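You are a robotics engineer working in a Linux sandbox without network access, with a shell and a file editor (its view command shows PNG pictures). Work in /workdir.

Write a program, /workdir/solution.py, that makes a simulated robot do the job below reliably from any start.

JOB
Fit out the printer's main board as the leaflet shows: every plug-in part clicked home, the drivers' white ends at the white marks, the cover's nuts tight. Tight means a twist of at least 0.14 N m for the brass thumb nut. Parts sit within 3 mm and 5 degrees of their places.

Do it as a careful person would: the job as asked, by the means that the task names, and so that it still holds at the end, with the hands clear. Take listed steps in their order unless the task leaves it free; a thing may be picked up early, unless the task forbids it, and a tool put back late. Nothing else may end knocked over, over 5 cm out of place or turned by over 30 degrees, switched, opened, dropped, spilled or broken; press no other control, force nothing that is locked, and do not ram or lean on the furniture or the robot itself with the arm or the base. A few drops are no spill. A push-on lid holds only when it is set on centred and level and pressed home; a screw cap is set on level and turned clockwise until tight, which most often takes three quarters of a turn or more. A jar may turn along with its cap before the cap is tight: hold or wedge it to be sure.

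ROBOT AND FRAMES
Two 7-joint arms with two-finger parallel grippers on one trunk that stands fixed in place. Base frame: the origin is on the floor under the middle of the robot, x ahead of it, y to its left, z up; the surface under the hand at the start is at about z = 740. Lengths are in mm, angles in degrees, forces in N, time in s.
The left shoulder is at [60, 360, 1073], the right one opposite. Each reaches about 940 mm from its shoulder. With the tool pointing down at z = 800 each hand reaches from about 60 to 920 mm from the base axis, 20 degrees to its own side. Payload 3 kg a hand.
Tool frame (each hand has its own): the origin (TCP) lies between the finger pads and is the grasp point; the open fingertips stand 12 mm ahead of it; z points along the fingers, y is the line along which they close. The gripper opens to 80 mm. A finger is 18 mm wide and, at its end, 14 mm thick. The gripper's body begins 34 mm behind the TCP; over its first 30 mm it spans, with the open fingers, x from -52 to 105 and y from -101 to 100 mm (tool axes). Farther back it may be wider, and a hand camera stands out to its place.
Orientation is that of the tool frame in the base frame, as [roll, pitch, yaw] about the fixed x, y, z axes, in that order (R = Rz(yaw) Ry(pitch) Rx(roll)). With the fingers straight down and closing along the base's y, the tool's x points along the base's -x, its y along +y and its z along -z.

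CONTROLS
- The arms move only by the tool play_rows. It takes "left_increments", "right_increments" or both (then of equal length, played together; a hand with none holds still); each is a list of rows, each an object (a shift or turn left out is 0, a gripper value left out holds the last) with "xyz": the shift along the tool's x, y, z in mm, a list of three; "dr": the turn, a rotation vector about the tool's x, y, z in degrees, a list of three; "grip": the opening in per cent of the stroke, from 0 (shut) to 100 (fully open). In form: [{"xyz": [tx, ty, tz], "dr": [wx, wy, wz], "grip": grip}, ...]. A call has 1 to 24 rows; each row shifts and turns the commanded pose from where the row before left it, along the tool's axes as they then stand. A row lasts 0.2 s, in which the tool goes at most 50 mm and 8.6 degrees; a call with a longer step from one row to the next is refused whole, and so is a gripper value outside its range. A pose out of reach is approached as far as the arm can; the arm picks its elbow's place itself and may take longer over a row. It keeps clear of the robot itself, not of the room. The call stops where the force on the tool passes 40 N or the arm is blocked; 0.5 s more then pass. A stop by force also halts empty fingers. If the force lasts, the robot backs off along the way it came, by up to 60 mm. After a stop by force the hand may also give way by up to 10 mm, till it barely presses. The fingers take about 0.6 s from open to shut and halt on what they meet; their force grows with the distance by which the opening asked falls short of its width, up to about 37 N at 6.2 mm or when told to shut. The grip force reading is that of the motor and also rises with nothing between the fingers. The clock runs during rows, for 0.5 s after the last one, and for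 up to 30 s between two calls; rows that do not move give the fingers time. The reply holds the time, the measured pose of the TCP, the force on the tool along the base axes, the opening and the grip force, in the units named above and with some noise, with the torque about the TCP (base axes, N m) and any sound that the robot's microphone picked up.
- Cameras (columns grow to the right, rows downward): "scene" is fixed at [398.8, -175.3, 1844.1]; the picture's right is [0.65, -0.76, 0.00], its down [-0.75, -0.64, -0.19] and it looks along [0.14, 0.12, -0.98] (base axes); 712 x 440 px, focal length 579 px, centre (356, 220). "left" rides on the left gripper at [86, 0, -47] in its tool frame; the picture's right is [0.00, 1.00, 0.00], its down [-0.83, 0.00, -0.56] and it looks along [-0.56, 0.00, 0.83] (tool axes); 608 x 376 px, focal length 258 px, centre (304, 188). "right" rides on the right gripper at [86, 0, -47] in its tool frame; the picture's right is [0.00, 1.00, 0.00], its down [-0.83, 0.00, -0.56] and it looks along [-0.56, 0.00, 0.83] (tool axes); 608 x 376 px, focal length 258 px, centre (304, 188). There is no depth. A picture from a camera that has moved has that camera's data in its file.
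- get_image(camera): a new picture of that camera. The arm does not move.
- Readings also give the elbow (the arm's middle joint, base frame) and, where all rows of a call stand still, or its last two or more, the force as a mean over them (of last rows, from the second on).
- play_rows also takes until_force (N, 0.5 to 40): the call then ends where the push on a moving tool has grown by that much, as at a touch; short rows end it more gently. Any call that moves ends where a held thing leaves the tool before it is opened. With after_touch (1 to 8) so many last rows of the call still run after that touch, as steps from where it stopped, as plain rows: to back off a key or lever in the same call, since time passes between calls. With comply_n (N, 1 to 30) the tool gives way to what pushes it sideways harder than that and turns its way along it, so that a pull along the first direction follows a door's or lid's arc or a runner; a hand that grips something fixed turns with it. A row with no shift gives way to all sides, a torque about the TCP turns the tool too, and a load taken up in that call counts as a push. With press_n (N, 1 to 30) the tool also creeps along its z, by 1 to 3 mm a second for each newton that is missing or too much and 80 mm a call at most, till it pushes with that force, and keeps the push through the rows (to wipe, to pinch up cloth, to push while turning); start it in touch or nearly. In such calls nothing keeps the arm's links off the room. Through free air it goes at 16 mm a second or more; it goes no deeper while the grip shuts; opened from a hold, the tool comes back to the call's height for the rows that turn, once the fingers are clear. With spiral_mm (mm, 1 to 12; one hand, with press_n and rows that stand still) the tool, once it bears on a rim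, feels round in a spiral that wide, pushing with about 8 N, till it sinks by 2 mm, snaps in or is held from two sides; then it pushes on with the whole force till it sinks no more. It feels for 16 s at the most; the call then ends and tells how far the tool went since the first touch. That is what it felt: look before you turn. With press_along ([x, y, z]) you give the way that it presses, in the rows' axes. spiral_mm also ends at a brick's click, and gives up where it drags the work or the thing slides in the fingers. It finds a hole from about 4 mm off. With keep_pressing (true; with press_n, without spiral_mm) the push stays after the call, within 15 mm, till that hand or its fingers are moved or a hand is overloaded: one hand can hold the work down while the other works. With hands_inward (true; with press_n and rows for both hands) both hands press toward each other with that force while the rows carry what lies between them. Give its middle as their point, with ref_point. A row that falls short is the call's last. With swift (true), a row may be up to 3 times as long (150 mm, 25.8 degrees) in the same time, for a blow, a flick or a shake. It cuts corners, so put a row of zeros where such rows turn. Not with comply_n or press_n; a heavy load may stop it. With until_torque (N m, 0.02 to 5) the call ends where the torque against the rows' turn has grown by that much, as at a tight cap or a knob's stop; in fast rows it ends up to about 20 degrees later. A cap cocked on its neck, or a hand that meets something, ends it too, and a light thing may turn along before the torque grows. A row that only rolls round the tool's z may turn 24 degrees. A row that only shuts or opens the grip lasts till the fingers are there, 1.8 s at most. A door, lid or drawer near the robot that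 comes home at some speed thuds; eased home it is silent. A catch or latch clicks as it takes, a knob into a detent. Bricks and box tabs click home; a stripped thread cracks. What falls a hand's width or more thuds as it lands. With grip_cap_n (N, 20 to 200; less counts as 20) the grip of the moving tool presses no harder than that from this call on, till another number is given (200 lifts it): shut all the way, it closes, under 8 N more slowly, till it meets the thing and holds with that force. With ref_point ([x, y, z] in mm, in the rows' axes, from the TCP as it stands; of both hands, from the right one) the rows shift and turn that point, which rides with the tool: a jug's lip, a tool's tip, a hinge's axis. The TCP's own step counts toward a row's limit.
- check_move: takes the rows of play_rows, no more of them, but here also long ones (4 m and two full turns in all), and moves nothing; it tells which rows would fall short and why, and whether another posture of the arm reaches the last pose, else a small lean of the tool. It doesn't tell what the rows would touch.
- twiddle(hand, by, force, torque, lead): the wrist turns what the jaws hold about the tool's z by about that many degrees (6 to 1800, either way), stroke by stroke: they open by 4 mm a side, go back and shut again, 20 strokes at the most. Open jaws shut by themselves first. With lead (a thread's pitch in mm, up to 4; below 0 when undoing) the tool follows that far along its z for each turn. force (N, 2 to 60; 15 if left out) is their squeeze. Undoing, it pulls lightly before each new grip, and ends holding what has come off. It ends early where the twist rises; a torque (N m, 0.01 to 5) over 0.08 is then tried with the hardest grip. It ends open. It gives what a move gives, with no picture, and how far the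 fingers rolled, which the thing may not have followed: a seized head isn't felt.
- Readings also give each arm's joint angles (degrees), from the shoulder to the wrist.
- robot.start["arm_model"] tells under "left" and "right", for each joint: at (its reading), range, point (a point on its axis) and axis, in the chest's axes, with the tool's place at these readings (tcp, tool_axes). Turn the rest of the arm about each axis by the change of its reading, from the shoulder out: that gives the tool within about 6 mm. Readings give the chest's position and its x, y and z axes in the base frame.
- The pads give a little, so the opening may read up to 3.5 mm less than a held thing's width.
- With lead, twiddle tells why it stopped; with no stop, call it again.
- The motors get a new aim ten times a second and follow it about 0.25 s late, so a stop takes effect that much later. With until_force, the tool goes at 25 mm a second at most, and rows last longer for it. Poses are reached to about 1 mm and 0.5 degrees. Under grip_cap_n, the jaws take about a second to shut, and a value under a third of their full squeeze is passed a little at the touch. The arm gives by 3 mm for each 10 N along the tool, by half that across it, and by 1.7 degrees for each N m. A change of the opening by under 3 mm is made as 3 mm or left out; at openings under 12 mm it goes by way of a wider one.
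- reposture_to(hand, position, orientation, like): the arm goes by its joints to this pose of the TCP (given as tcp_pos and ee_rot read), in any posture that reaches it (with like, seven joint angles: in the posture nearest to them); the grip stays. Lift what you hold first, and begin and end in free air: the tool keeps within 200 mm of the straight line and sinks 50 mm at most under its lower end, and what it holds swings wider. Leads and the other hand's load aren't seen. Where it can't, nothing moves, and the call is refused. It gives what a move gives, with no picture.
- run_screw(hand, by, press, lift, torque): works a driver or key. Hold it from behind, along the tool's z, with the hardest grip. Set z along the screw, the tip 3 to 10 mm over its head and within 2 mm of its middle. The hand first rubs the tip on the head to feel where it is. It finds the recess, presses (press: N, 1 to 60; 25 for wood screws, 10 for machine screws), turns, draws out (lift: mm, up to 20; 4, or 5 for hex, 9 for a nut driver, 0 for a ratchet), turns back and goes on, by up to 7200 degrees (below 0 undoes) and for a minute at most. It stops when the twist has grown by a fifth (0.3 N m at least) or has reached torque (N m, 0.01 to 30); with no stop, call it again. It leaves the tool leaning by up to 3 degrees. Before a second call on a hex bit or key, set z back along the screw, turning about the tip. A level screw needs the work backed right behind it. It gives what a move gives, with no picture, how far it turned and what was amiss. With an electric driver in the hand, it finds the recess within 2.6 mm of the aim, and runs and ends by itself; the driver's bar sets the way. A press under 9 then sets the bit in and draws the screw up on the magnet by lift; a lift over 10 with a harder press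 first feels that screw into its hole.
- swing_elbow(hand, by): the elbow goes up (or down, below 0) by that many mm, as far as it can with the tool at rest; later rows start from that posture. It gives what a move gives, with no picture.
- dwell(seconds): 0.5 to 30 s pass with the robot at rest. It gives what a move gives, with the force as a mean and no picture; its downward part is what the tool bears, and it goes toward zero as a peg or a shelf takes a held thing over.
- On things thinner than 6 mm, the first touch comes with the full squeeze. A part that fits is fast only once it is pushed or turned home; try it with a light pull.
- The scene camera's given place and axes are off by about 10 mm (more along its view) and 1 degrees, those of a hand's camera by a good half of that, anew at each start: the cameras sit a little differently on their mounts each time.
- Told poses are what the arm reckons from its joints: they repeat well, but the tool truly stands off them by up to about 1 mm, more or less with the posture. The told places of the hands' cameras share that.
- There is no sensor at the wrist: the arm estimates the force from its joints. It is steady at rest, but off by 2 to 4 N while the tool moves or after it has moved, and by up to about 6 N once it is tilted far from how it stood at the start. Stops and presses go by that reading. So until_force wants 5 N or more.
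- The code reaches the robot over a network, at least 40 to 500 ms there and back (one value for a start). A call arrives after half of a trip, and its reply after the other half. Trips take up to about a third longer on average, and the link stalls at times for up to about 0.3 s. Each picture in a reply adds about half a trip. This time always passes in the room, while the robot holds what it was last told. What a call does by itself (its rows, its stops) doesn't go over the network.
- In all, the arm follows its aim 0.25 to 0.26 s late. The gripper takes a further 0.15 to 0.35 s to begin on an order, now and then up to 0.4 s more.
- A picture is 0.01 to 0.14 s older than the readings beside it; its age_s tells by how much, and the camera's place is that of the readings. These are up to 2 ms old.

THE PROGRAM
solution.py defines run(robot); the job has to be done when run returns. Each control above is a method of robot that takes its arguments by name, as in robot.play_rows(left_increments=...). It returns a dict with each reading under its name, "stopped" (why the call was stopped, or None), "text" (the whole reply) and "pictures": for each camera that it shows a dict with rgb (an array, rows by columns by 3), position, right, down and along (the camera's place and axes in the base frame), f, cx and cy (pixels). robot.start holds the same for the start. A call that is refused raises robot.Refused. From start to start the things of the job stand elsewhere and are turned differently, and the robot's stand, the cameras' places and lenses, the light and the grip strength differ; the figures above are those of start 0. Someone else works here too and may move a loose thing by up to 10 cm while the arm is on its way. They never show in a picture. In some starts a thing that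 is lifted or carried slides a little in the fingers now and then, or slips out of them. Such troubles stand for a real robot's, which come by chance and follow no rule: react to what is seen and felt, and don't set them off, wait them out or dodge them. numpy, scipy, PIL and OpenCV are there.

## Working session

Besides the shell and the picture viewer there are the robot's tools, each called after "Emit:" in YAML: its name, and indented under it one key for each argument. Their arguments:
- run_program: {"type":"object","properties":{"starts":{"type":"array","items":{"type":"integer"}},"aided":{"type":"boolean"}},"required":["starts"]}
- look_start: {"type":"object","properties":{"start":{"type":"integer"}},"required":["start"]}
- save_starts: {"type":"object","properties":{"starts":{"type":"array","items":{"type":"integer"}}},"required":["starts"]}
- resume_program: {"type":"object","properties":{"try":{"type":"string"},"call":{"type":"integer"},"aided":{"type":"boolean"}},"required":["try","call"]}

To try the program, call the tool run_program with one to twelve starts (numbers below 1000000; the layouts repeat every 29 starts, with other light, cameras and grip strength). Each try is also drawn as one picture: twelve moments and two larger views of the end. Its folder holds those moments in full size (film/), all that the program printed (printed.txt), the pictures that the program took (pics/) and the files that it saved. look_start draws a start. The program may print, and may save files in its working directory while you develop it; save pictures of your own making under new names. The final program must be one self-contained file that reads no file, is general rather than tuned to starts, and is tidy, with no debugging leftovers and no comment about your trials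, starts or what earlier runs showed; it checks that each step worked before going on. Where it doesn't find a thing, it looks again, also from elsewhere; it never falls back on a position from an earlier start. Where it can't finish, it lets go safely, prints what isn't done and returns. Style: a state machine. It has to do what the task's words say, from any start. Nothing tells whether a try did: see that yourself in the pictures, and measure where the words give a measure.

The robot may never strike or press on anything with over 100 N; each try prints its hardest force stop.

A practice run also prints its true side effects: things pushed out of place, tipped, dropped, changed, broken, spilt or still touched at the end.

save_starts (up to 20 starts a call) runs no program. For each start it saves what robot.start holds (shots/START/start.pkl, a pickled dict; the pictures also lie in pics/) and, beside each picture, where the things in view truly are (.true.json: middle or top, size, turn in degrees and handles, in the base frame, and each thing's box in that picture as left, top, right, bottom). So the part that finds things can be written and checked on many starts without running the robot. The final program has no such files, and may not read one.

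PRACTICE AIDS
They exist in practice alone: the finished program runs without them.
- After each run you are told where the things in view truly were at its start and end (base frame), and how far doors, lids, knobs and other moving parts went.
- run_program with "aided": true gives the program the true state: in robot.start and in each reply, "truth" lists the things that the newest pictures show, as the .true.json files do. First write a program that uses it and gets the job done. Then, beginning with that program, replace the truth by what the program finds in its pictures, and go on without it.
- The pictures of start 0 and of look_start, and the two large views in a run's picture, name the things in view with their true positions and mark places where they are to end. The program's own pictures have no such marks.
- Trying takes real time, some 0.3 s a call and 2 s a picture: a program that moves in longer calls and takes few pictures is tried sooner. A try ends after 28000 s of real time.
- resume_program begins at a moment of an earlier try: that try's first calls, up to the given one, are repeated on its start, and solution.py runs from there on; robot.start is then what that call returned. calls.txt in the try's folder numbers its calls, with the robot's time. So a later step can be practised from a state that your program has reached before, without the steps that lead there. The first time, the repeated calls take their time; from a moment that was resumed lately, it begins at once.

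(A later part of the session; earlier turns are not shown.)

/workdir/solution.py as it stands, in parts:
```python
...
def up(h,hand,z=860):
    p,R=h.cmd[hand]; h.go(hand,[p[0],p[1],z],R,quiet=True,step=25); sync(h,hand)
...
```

View /workdir/tmp/m.png

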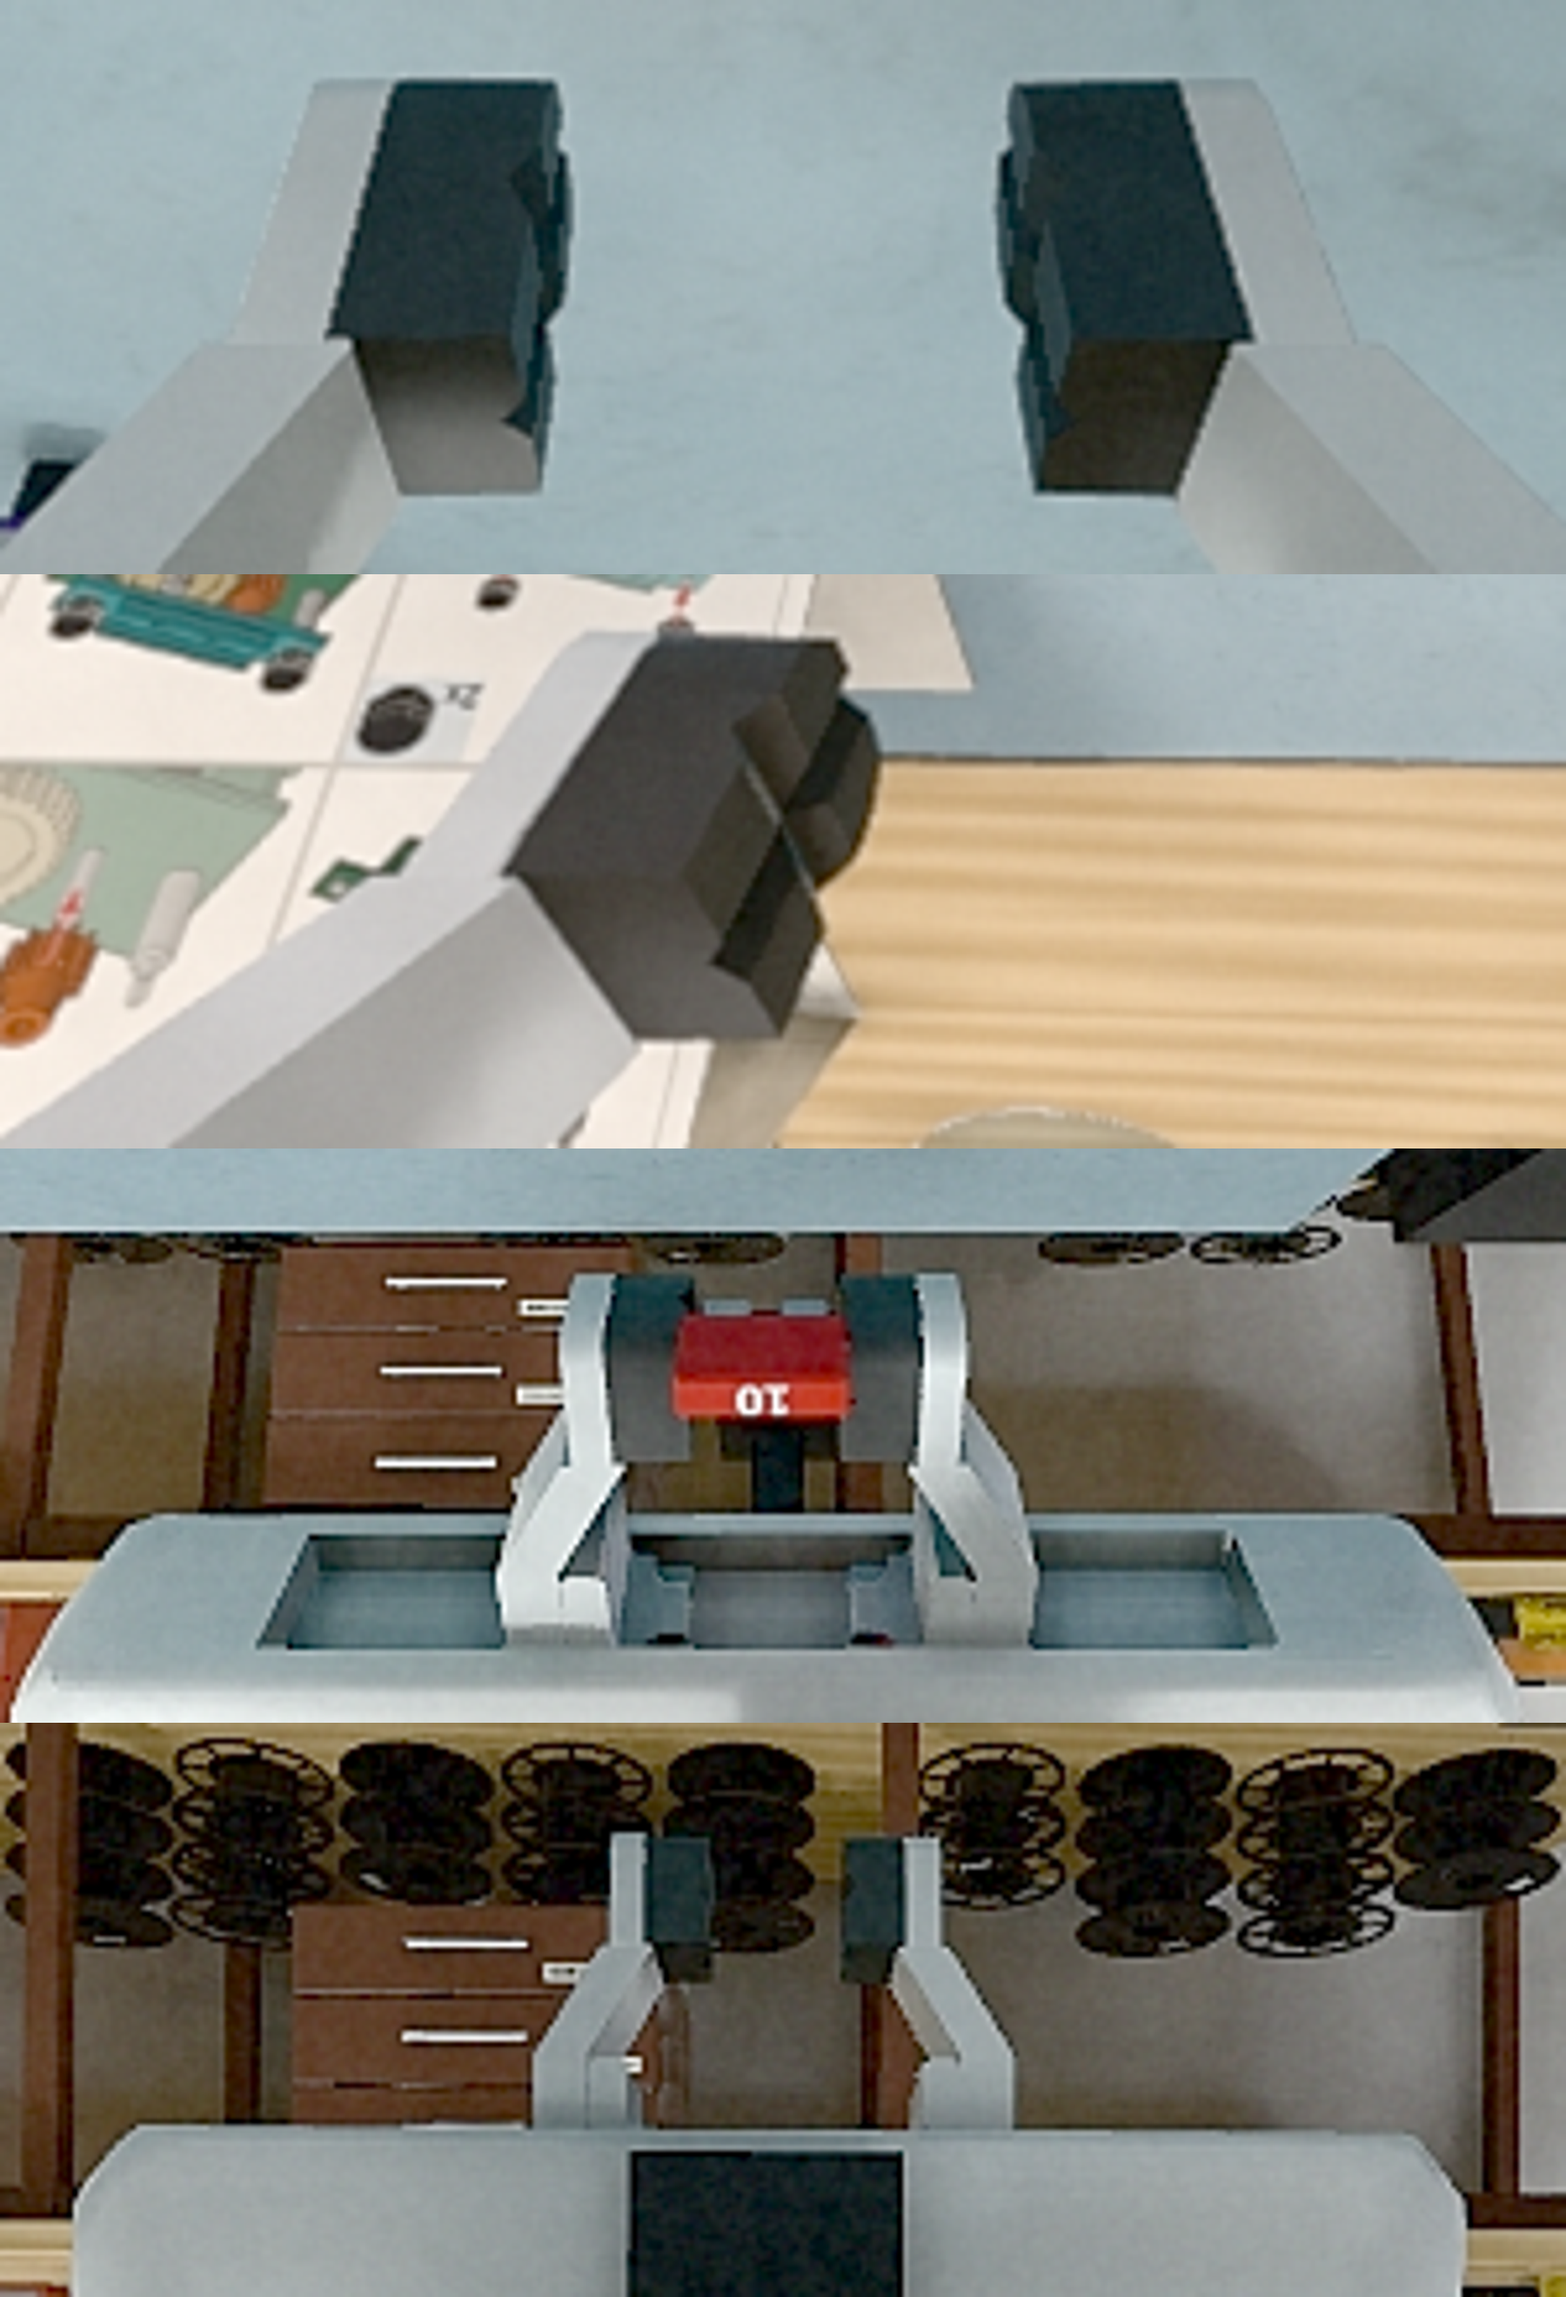

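```bash
cd /workdir; mkdir -p src; cat > src/a_base.py <<'EOF'
import itertools
from collections import namedtuple

import cv2
import numpy as np
from scipy.spatial.transform import Rotation

# ---------------------------------------------------------------------------------------------
# Poses: 4 x 4 matrices, mm and degrees
# ---------------------------------------------------------------------------------------------

UP = np.array([0.0, 0.0, 1.0])


def pose(rotation=np.eye(3), position=(0, 0, 0)):
    matrix = np.eye(4)
    matrix[:3, :3], matrix[:3, 3] = rotation, position
    return matrix


def shift(x=0.0, y=0.0, z=0.0):
    return pose(position=(x, y, z))


def turn(x=0.0, y=0.0, z=0.0):
    return pose(cv2.Rodrigues(np.radians([x, y, z]).astype(float))[0])


def nudge(change):
    """The pose for three shifts followed by a rotation vector."""
    return shift(*change[:3]) @ turn(*change[3:6])


def inverse(matrix):
    return pose(matrix[:3, :3].T, -matrix[:3, :3].T @ matrix[:3, 3])


def apply(matrix, points):
    return np.asarray(points, float) @ matrix[:3, :3].T + matrix[:3, 3]


def rotation_vector(matrix):
    return Rotation.from_matrix(matrix[:3, :3]).as_rotvec(degrees=True)


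def unit(vectors):
    return vectors / np.maximum(np.linalg.norm(vectors, axis=-1, keepdims=True), 1e-9)


def wrap(angle):
    return (angle + 180.0) % 360.0 - 180.0


def heading(vector):
    return np.degrees(np.arctan2(vector[1], vector[0]))


def apart(one, other):
    """The distance of two points as seen from above."""
    return float(np.hypot(one[0] - other[0], one[1] - other[1]))


def hand_pose(position, yaw=0.0, pitch=0.0):
    """A tool that points down and closes level. Its camera's side rises with the pitch."""
    return shift(*position) @ turn(z=yaw) @ turn(y=180) @ turn(y=pitch)


def yaw_of(tool):
    return wrap(heading(tool[:3, 1]) - 90.0)


def pitch_of(tool):
    return np.degrees(np.arctan2(tool[2, 0], -tool[2, 2]))


def at_height(matrix, z):
    return shift(z=z - matrix[2, 3]) @ matrix
EOF
cat > src/c_arm.py <<'EOF'


# ---------------------------------------------------------------------------------------------
# The arms
# ---------------------------------------------------------------------------------------------

STROKE = 80.0
UPPER_ARM, FOREARM, WRIST_OFFSET, HAND_LENGTH = 326.6, 392.8, 88.0, 210.4
ROLL_RANGE = 164.0


class Arm:
    """One arm with its gripper and camera. It keeps track of the pose that it was last told."""

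    def __init__(self, robot, side):
        self.robot, self.side = robot, side
        self.outward = 1.0 if side == "left" else -1.0
        self.reply = robot.start
        self.aim = self.tool
        self.shoulder = np.array(robot.start["arm_model"][side]["point"][0]) + robot.start["chest position"]
        picture = robot.start["pictures"][side]
        axes = Rotation.from_matrix(np.array([picture["right"], picture["down"], picture["along"]]).T)
        self.mount = inverse(self.tool) @ pose(axes.as_matrix(), picture["position"])

    @property
    def tool(self):
        rotation = Rotation.from_euler("xyz", self.reply[self.side + "_ee_rot"], degrees=True)
        return pose(rotation.as_matrix(), self.reply[self.side + "_tcp_pos"])

    @property
    def gap(self):
        return self.reply[self.side + "_finger_gap"]

    @property
    def force(self):
        return np.array(self.reply[self.side + "_wrist_force"])

    def posture(self, tool):
        """The stretch from shoulder to wrist, the wrist's bend and its roll, with the elbow up."""
        along = tool[:3, 2]
        forearm = unit((tool[:3, 3] - self.shoulder) * [1, 1, 0])
        for _ in range(3):
            offset = unit(forearm - along * (forearm @ along))
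            span = tool[:3, 3] - HAND_LENGTH * along - WRIST_OFFSET * offset - self.shoulder
            stretch = np.linalg.norm(span)
            cosine = np.clip((FOREARM ** 2 + stretch ** 2 - UPPER_ARM ** 2) / (2 * FOREARM * stretch), -1, 1)
            droop = np.arccos(cosine) - np.arcsin(span[2] / stretch) - np.radians(12.1)
            forearm = unit(span * [1, 1, 0]) * np.cos(droop) - UP * np.sin(droop)
        bend = np.degrees(np.arccos(forearm @ along))
        roll = np.degrees(np.arctan2(offset @ tool[:3, 1], -offset @ tool[:3, 0]))
        return stretch, bend, wrap(45.0 * self.outward - roll)

    def slack(self, tool):
        """How far a pose lies within the arm's reach; below zero it is not to be used."""
        stretch, bend, roll = self.posture(tool)
        return min(708.0 - stretch, stretch - 250.0, 3 * (bend - 15.0), 3 * (ROLL_RANGE - 12.0 - abs(roll)))

    def free_yaw(self, tool):
        """The tool's yaw, counted such that no way between two values passes the wrist's stop."""
        middle = heading(tool[:3, 3] - self.shoulder) - 45.0 * self.outward
        return middle + wrap(yaw_of(tool) - middle)

    def rows_to(self, start, goal, step):
        yaws, pitches = (self.free_yaw(start), self.free_yaw(goal)), (pitch_of(start), pitch_of(goal))
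        way = goal[:3, 3] - start[:3, 3]
        angle = np.hypot(yaws[1] - yaws[0], pitches[1] - pitches[0])
        count = int(max(1, np.ceil(np.linalg.norm(way) / step), np.ceil(angle / 7.5)))
        stations = [hand_pose(start[:3, 3] + way * k / count, np.interp(k, (0, count), yaws),
                              np.interp(k, (0, count), pitches)) for k in range(1, count)]
        stations = [start] + stations + [goal]
        changes = [inverse(one) @ other for one, other in zip(stations, stations[1:])]
        return [{"xyz": change[:3, 3].tolist(), "dr": rotation_vector(change).tolist()} for change in changes]

    def play(self, rows, **options):
        """Plays rows and tells whether they all ran."""
        self.reply = self.robot.play_rows(**{self.side + "_increments": rows}, **options)
        for row in rows:
            self.aim = self.aim @ nudge([*row.get("xyz", (0, 0, 0)), *row.get("dr", (0, 0, 0))])
        done = not self.reply["stopped"] and "out of reach" not in self.reply["text"]
        error = inverse(self.aim) @ self.tool
        if not done or "press_n" in options or np.linalg.norm(error[:3, 3]) > 2.5:
            self.aim = self.tool
        return done

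    def move(self, *goals, step=45.0, opening=None, **options):
        """Goes through the given poses, and sets the opening (mm) on the way."""
        rows = []
        for start, goal in zip((self.aim,) + goals, goals):
            rows += self.rows_to(start, goal, step)
        if opening is not None:
            rows[0]["grip"] = float(np.clip(100.0 * opening / STROKE, 0, 100))
        return all(self.play(rows[k:k + 24], **options) for k in range(0, len(rows), 24))

    def grip(self, opening):
        self.play([{"grip": float(np.clip(100.0 * opening / STROKE, 0, 100))}])

    def viewpoint(self, target, yaw, pitch, distance):
        """The tool pose that has a point in the middle of the picture, at a given distance."""
        sight = hand_pose((0, 0, 0), yaw, pitch) @ self.mount
        return hand_pose(np.asarray(target) - sight[:3, 3] - distance * sight[:3, 2], yaw, pitch)
EOF
cat > dev/logwrap.py <<'EOF'


# ======== development wrapper: logs calls and pictures ========
import pickle as _pickle, time as _time, os as _os
class _Spy:
    def __init__(s, robot):
        s._r = robot; s.start = robot.start; s.Refused = robot.Refused; s.n = 0; s.last = robot.start; s.tag = ''
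        s.f = open('log.pkl', 'wb')
        st = {k: v for k, v in robot.start.items() if k != 'pictures'}
        st['pictures'] = {c: {k: (np.array(v) if k == 'rgb' else v) for k, v in dict(p).items()} for c, p in robot.start['pictures'].items()}
        _pickle.dump({'call': 'start', 'reply': st}, s.f)
    def note(s, **k):
        _pickle.dump({'call': 'note', **k}, s.f); s.f.flush()
    def __getattr__(s, name):
        def call(**k):
            r = getattr(s._r, name)(**k); s.n += 1
            d = {a: b for a, b in r.items() if a != 'pictures'}
            if name == 'get_image':
                d['pictures'] = {c: {a: (np.array(b) if a == 'rgb' else b) for a, b in dict(p).items()} for c, p in r['pictures'].items()}
            _pickle.dump({'call': name, 'n': s.n, 'args': k, 'reply': d, 'tag': s.tag}, s.f); s.f.flush()
            return r
        return call
EOF
cat > dev/collect1.py <<'EOF'
BOARDS={0: (628, -122), 1: (624, -116), 2: (624, -114), 3: (624, -116), 4: (672, 32), 5: (672, -66), 6: (628, -170), 7: (628, -116), 8: (626, -8), 9: (626, -16), 10: (618, -114), 11: (672, -166), 12: (620, -22), 13: (626, -18), 14: (630, -26), 15: (680, -78), 16: (678, -176), 17: (672, -62), 18: (626, -114), 19: (632, -116), 20: (616, -24), 21: (624, -116), 22: (628, -116), 23: (616, -14), 24: (628, -110), 25: (622, -82), 26: (628, -12), 27: (628, -160), 28: (680, -114)}
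def rough(st):
    S=2; acc=0
    j,i=np.meshgrid(np.arange(360),np.arange(200)); P=np.stack([850-S*i,300-S*j,0*i+752.],-1)
    for c in('left','right','scene'):
        p=st['pictures'][c]; q=(P-p['position'])@np.array([p['right'],p['down'],p['along']]).T
        uv=(q[...,:2]/q[...,2:]*p['f']+[p['cx'],p['cy']]).astype('f')
        im=cv2.remap(np.array(p['rgb']),uv[...,0],uv[...,1],1).astype(float)
        acc=acc+((im[...,1]>1.12*im[...,2]+2)&(im[...,1]>1.4*im[...,0]))*(.3 if c=='scene' else 1)
    m=cv2.boxFilter(acc,-1,(92,68))-.8*cv2.boxFilter(acc,-1,(112,88))
    v,u=np.unravel_index(m.argmax(),m.shape); return np.array([850-S*v,300-S*u,756.])
def run(robot):
    t0=_time.time()
    robot=_Spy(robot); rng=np.random.default_rng(1)
    arms={s:Arm(robot,s) for s in('left','right')}
    B=rough(robot.start); print(B)
    park={s:hand_pose([400,430*a.outward,1000]) for s,a in arms.items()}
    things=list(robot.start['truth'])
    def shot(a,tag): robot.tag=tag; r=robot.get_image(camera=a.side); robot.tag=''; return r
    def go(a,*T,**k):
        if not a.move(*T,**k): print('FAIL',a.side,T[-1][:3,3].round(),yaw_of(T[-1]),pitch_of(T[-1]),np.round(a.posture(T[-1])),a.reply['text'][-200:],a.reply[a.side+'_joint angles'])
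    go(arms['right'],park['right'])
    for s,a in arms.items():
        for x,y in((430,360),(630,360),(630,90),(430,90)):
            T=hand_pose((0,0,0),0,18); c=(T@a.mount)[:3,3]
            go(a,hand_pose(np.array([x,y*a.outward,1060])-c,0,18)); shot(a,'survey')
        n=0
        for yaw,pitch,dist in((0,0,190),(-45,30,190),(-45,-15,170),(-90,15,170),(-90,-15,170),(-135,0,190),(-165,0,190),(45,0,190),(0,30,200),(-70,0,150)):
            T=a.viewpoint(B+[-10,0,0],yaw*a.outward,pitch,dist)
            if a.slack(T)<0 or T[2,3]<825: print('skip',s,yaw,pitch,dist,T[:3,3].round(),np.round(a.posture(T))); continue
            go(a,at_height(a.aim,max(a.aim[2,3],880)),at_height(T,max(T[2,3],880)),T,opening=(80,30)[n%2]); shot(a,'cal'); n+=1
        go(a,at_height(a.aim,900))
        for t in things:
            c=np.array(t['centre'])
            if min(arms.values(),key=lambda b:apart(b.shoulder,c)) is not a: continue
            az=heading(c-a.shoulder); far=apart(a.shoulder,c)>700 or c[0]>B[0]+70
            T=a.viewpoint(c,az+(0 if far else rng.uniform(-60,60)),0,170)
            T=at_height(T,max(T[2,3],835))
            go(a,at_height(a.aim,880),at_height(T,880),T,opening=36 if 'cover' not in t['name'] else 56); shot(a,'look '+t['name'])
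            if far and 'cover' not in t['name']: continue
            for yaw in (t['yaw'],t['yaw']+180):
                T=hand_pose([c[0],c[1],max(t['foot_top_z'][1]+45,800)],yaw)
                if a.slack(T)>0 and (abs(c[0]-B[0])>100 or abs(c[1]-B[1])>120):
                    go(a,at_height(T,860),T); shot(a,'pre '+t['name']); break
        go(a,at_height(a.aim,900),park[s],opening=80)
    print('real',_time.time()-t0)
EOF
cat src/a_base.py src/c_arm.py dev/logwrap.py dev/collect1.py > solution.py
python3 - <<'EOF'
import pickle,glob,numpy as np
exec(open('src/a_base.py').read()+open('src/c_arm.py').read())
class R: start=pickle.load(open('shots/0/start.pkl','rb'))
A={s:Arm(R,s) for s in('left','right')}
print(A['left'].mount.round(3),A['right'].mount.round(3))
for f in('005','007','013'):
  for d in pickle.load(open(f'runs/{f}_start0/log.pkl','rb'))[::2]:
    a=A[d['cam']]; a.reply=d['read']; q=d['read'][a.side+'_joint angles']
    print(a.side,a.tool[:3,3].round(),round(yaw_of(a.tool)),round(pitch_of(a.tool)),np.round(a.posture(a.tool)),q[5],q[6]+45,q[3])
EOF
```

```text
[[ -0.     -0.826  -0.564  87.1  ]
 [  1.     -0.     -0.      0.1  ]
 [  0.     -0.564   0.826 -48.2  ]
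 [  0.      0.      0.      1.   ]] [[ -0.     -0.826  -0.564  85.   ]
 [  1.      0.     -0.     -0.6  ]
 [  0.     -0.564   0.826 -47.2  ]
 [  0.      0.      0.      1.   ]]
right [ 598. -112.  874.] 0 0 [505.  63. -70.] 38.7 74.9 118.0
right [ 543. -112.  869.] 0 -20 [398.  32. -85.] 10.3 106.6 137.9
right [ 625. -140.  873.] 90 0 [518.  64.  24.] 41.6 -11.100000000000001 114.4
right [ 621. -109.  876.] -45 10 [ 541.   71. -108.] 46.7 106.2 109.7
right [ 586. -113.  949.] 0 10 [536.  84. -68.] 59.7 69.7 111.0
right [ 629. -112.  854.] 0 10 [567.  77. -66.] 52.6 68.3 103.3
left [ 643. -109.  866.] 0 20 [720. 119.  85.] 92.6 82.3 31.2
left [606. -93. 873.] -45 0 [621.  76.  40.] 52.0 47.3 87.3
left [ 625. -134.  864.] -90 22 [721. 118.  -5.] 96.6 3.299999999999997 23.9
left [ 621. -130.  865.] -79 22 [720. 120.   6.] 96.6 13.3 26.4
left [ 654. -140.  916.] -157 14 [720. 114. -75.] 88.0 -68.9 31.9
left [648. 139. 826.] -103 0 [541.  61. -38.] 37.1 -31.400000000000006 109.4
left [648. 139. 860.] -103 0 [540.  65. -37.] 40.6 -31.700000000000003 109.9
left [650. -64. 779.] -90 0 [644.  71.  -9.] 46.6 -4.299999999999997 79.6
left [375. 191. 763.] 35 0 [287.  27. 108.] 2.2 101.6 160.5
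left [649. -90. 789.] -90 0 [658.  74.  -8.] 50.2 -1.2000000000000028 74.5
right [ 518. -426.  826.] 81 0 [377.  46.  44.] 21.7 -48.599999999999994 144.2
right [ 518. -426.  860.] 81 0 [375.  51.  44.] 26.7 -46.5 144.7
right [604. -67. 790.] 90 0 [533.  56.  16.] 31.8 -15.799999999999997 111.2
right [ 482. -137.  767.] 2 0 [400.  40. -71.] 15.8 60.9 139.2
right [ 601. -170.  794.] 89 0 [490.  52.  25.] 27.7 -26.400000000000006 121.2
right [ 602. -118.  864.] 0 0 [507.  63. -69.] 38.6 60.8 117.4
left [506. 241. 790.] 0 0 [381.  41.  60.] 16.5 60.6 143.5
right [470. -68. 954.] 90 -45 [358.  51.  51.] 40.2 -78.1 142.4
right [470. -23. 909.] 90 -45 [379.  43.  53.] 36.7 -84.19999999999999 137.3
right [470. -23. 909.] 90 -45 [379.  43.  53.] 36.7 -84.19999999999999 137.3
right [ 602. -123.  796.] 90 0 [508.  55.  21.] 31.2 -32.2 116.9
right [ 600. -122.  808.] 90 0 [505.  56.  21.] 32.2 -30.900000000000006 117.5
```

```bash
cd /workdir; python3 - <<'EOF'
s=open('src/c_arm.py').read()
a=s.index('    def posture'); b=s.index('    def free_yaw')
s=s[:a]+'''    def posture(self, tool):
        """The stretch from shoulder to wrist, the wrist's bend and its roll, with the elbow up."""
        along = tool[:3, 2]
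        hinge = unit(np.cross(UP, tool[:3, 3] - self.shoulder))
        for _ in range(3):
            offset = unit(np.cross(along, hinge))
            span = tool[:3, 3] - HAND_LENGTH * along - WRIST_OFFSET * offset - self.shoulder
            stretch = np.linalg.norm(span)
            cosine = np.clip((FOREARM ** 2 + stretch ** 2 - UPPER_ARM ** 2) / (2 * FOREARM * stretch), -1, 1)
            droop = np.arccos(cosine) - np.arcsin(span[2] / stretch) + FOREARM_CRANK
            forearm = unit(span * [1, 1, 0]) * np.cos(droop) - UP * np.sin(droop)
            hinge = np.cross(forearm, along) + 0.1 * hinge
            hinge = unit(hinge) * np.sign(hinge @ np.cross(UP, span))
        bend = np.degrees(np.arctan2(np.cross(forearm, along) @ hinge, forearm @ along))
        roll = np.degrees(np.arctan2(offset @ tool[:3, 1], -offset @ tool[:3, 0]))
        return stretch, bend, wrap(45.0 * self.outward - roll)

    def slack(self, tool):
        """How far a pose lies within the arm's reach; below zero it is not to be used."""
        stretch, bend, roll = self.posture(tool)
        return min(708.0 - stretch, stretch - 235.0, 3 * (bend + 12.0), 3 * (ROLL_RANGE - 14.0 - abs(roll)))

'''+s[b:]
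s=s.replace("ROLL_RANGE = 164.0","FOREARM_CRANK = np.radians(12.1)\nROLL_RANGE = 164.0")
open('src/c_arm.py','w').write(s)
import pickle,glob,numpy as np
exec(open('src/a_base.py').read()+open('src/c_arm.py').read())
class R: start=pickle.load(open('shots/0/start.pkl','rb'))
A={s:Arm(R,s) for s in('left','right')}
for f in('005','007','013'):
  for d in pickle.load(open(f'runs/{f}_start0/log.pkl','rb'))[::3]:
    a=A[d['cam']]; a.reply=d['read']; q=d['read'][a.side+'_joint angles']
    print(a.side,a.tool[:3,3].round(),round(yaw_of(a.tool)),round(pitch_of(a.tool)),np.round(a.posture(a.tool)),q[5],round(a.outward*(q[6]+45)),q[3])
EOF
cat src/a_base.py src/c_arm.py dev/logwrap.py dev/collect1.py > solution.py
```

```text
right [ 598. -112.  874.] 0 0 [505.  39. -70.] 38.7 -75 118.0
right [ 606. -131.  873.] 45 0 [504.  39. -23.] 39.1 -32 118.1
right [ 621. -109.  876.] -45 10 [ 542.   48. -103.] 46.7 -106 109.7
right [ 623. -150.  861.] -4 11 [531.  48. -41.] 44.8 -48 112.9
left [ 643. -109.  866.] 0 20 [720.  95.  80.] 92.6 82 31.2
left [626. -85. 873.] -90 0 [632.  53.  -7.] 55.0 4 83.4
left [ 621. -130.  865.] -79 22 [720.  96.  12.] 96.6 13 26.4
left [ 636. -108.  906.] -162 14 [619.  43. -67.] 42.0 -68 88.4
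left [648. 139. 826.] -103 0 [541.  37. -38.] 37.1 -31 109.4
left [649. -64. 792.] -90 0 [642.  47.  -9.] 47.3 -4 80.5
left [375. 191. 763.] 35 0 [287.   3. 108.] 2.2 102 160.5
left [652. -87. 776.] -90 0 [660.  49.  -8.] 49.7 -2 73.5
right [ 518. -426.  860.] 81 0 [375.  27.  44.] 26.7 46 144.7
right [ 481. -138.  826.] 2 0 [390.  23. -71.] 23.1 -66 141.5
right [ 601. -170.  794.] 89 0 [490.  28.  25.] 27.7 26 121.2
left [506. 241. 790.] 0 0 [381.  17.  60.] 16.5 61 143.5
left [470.  -0. 900.] -90 -45 [422.  35. -82.] 25.8 -84 135.1
right [470. -23. 909.] 90 -45 [409.  36.  82.] 36.7 84 137.3
right [ 602. -123.  782.] 90 0 [510.  29.  21.] 29.9 32 116.2
```

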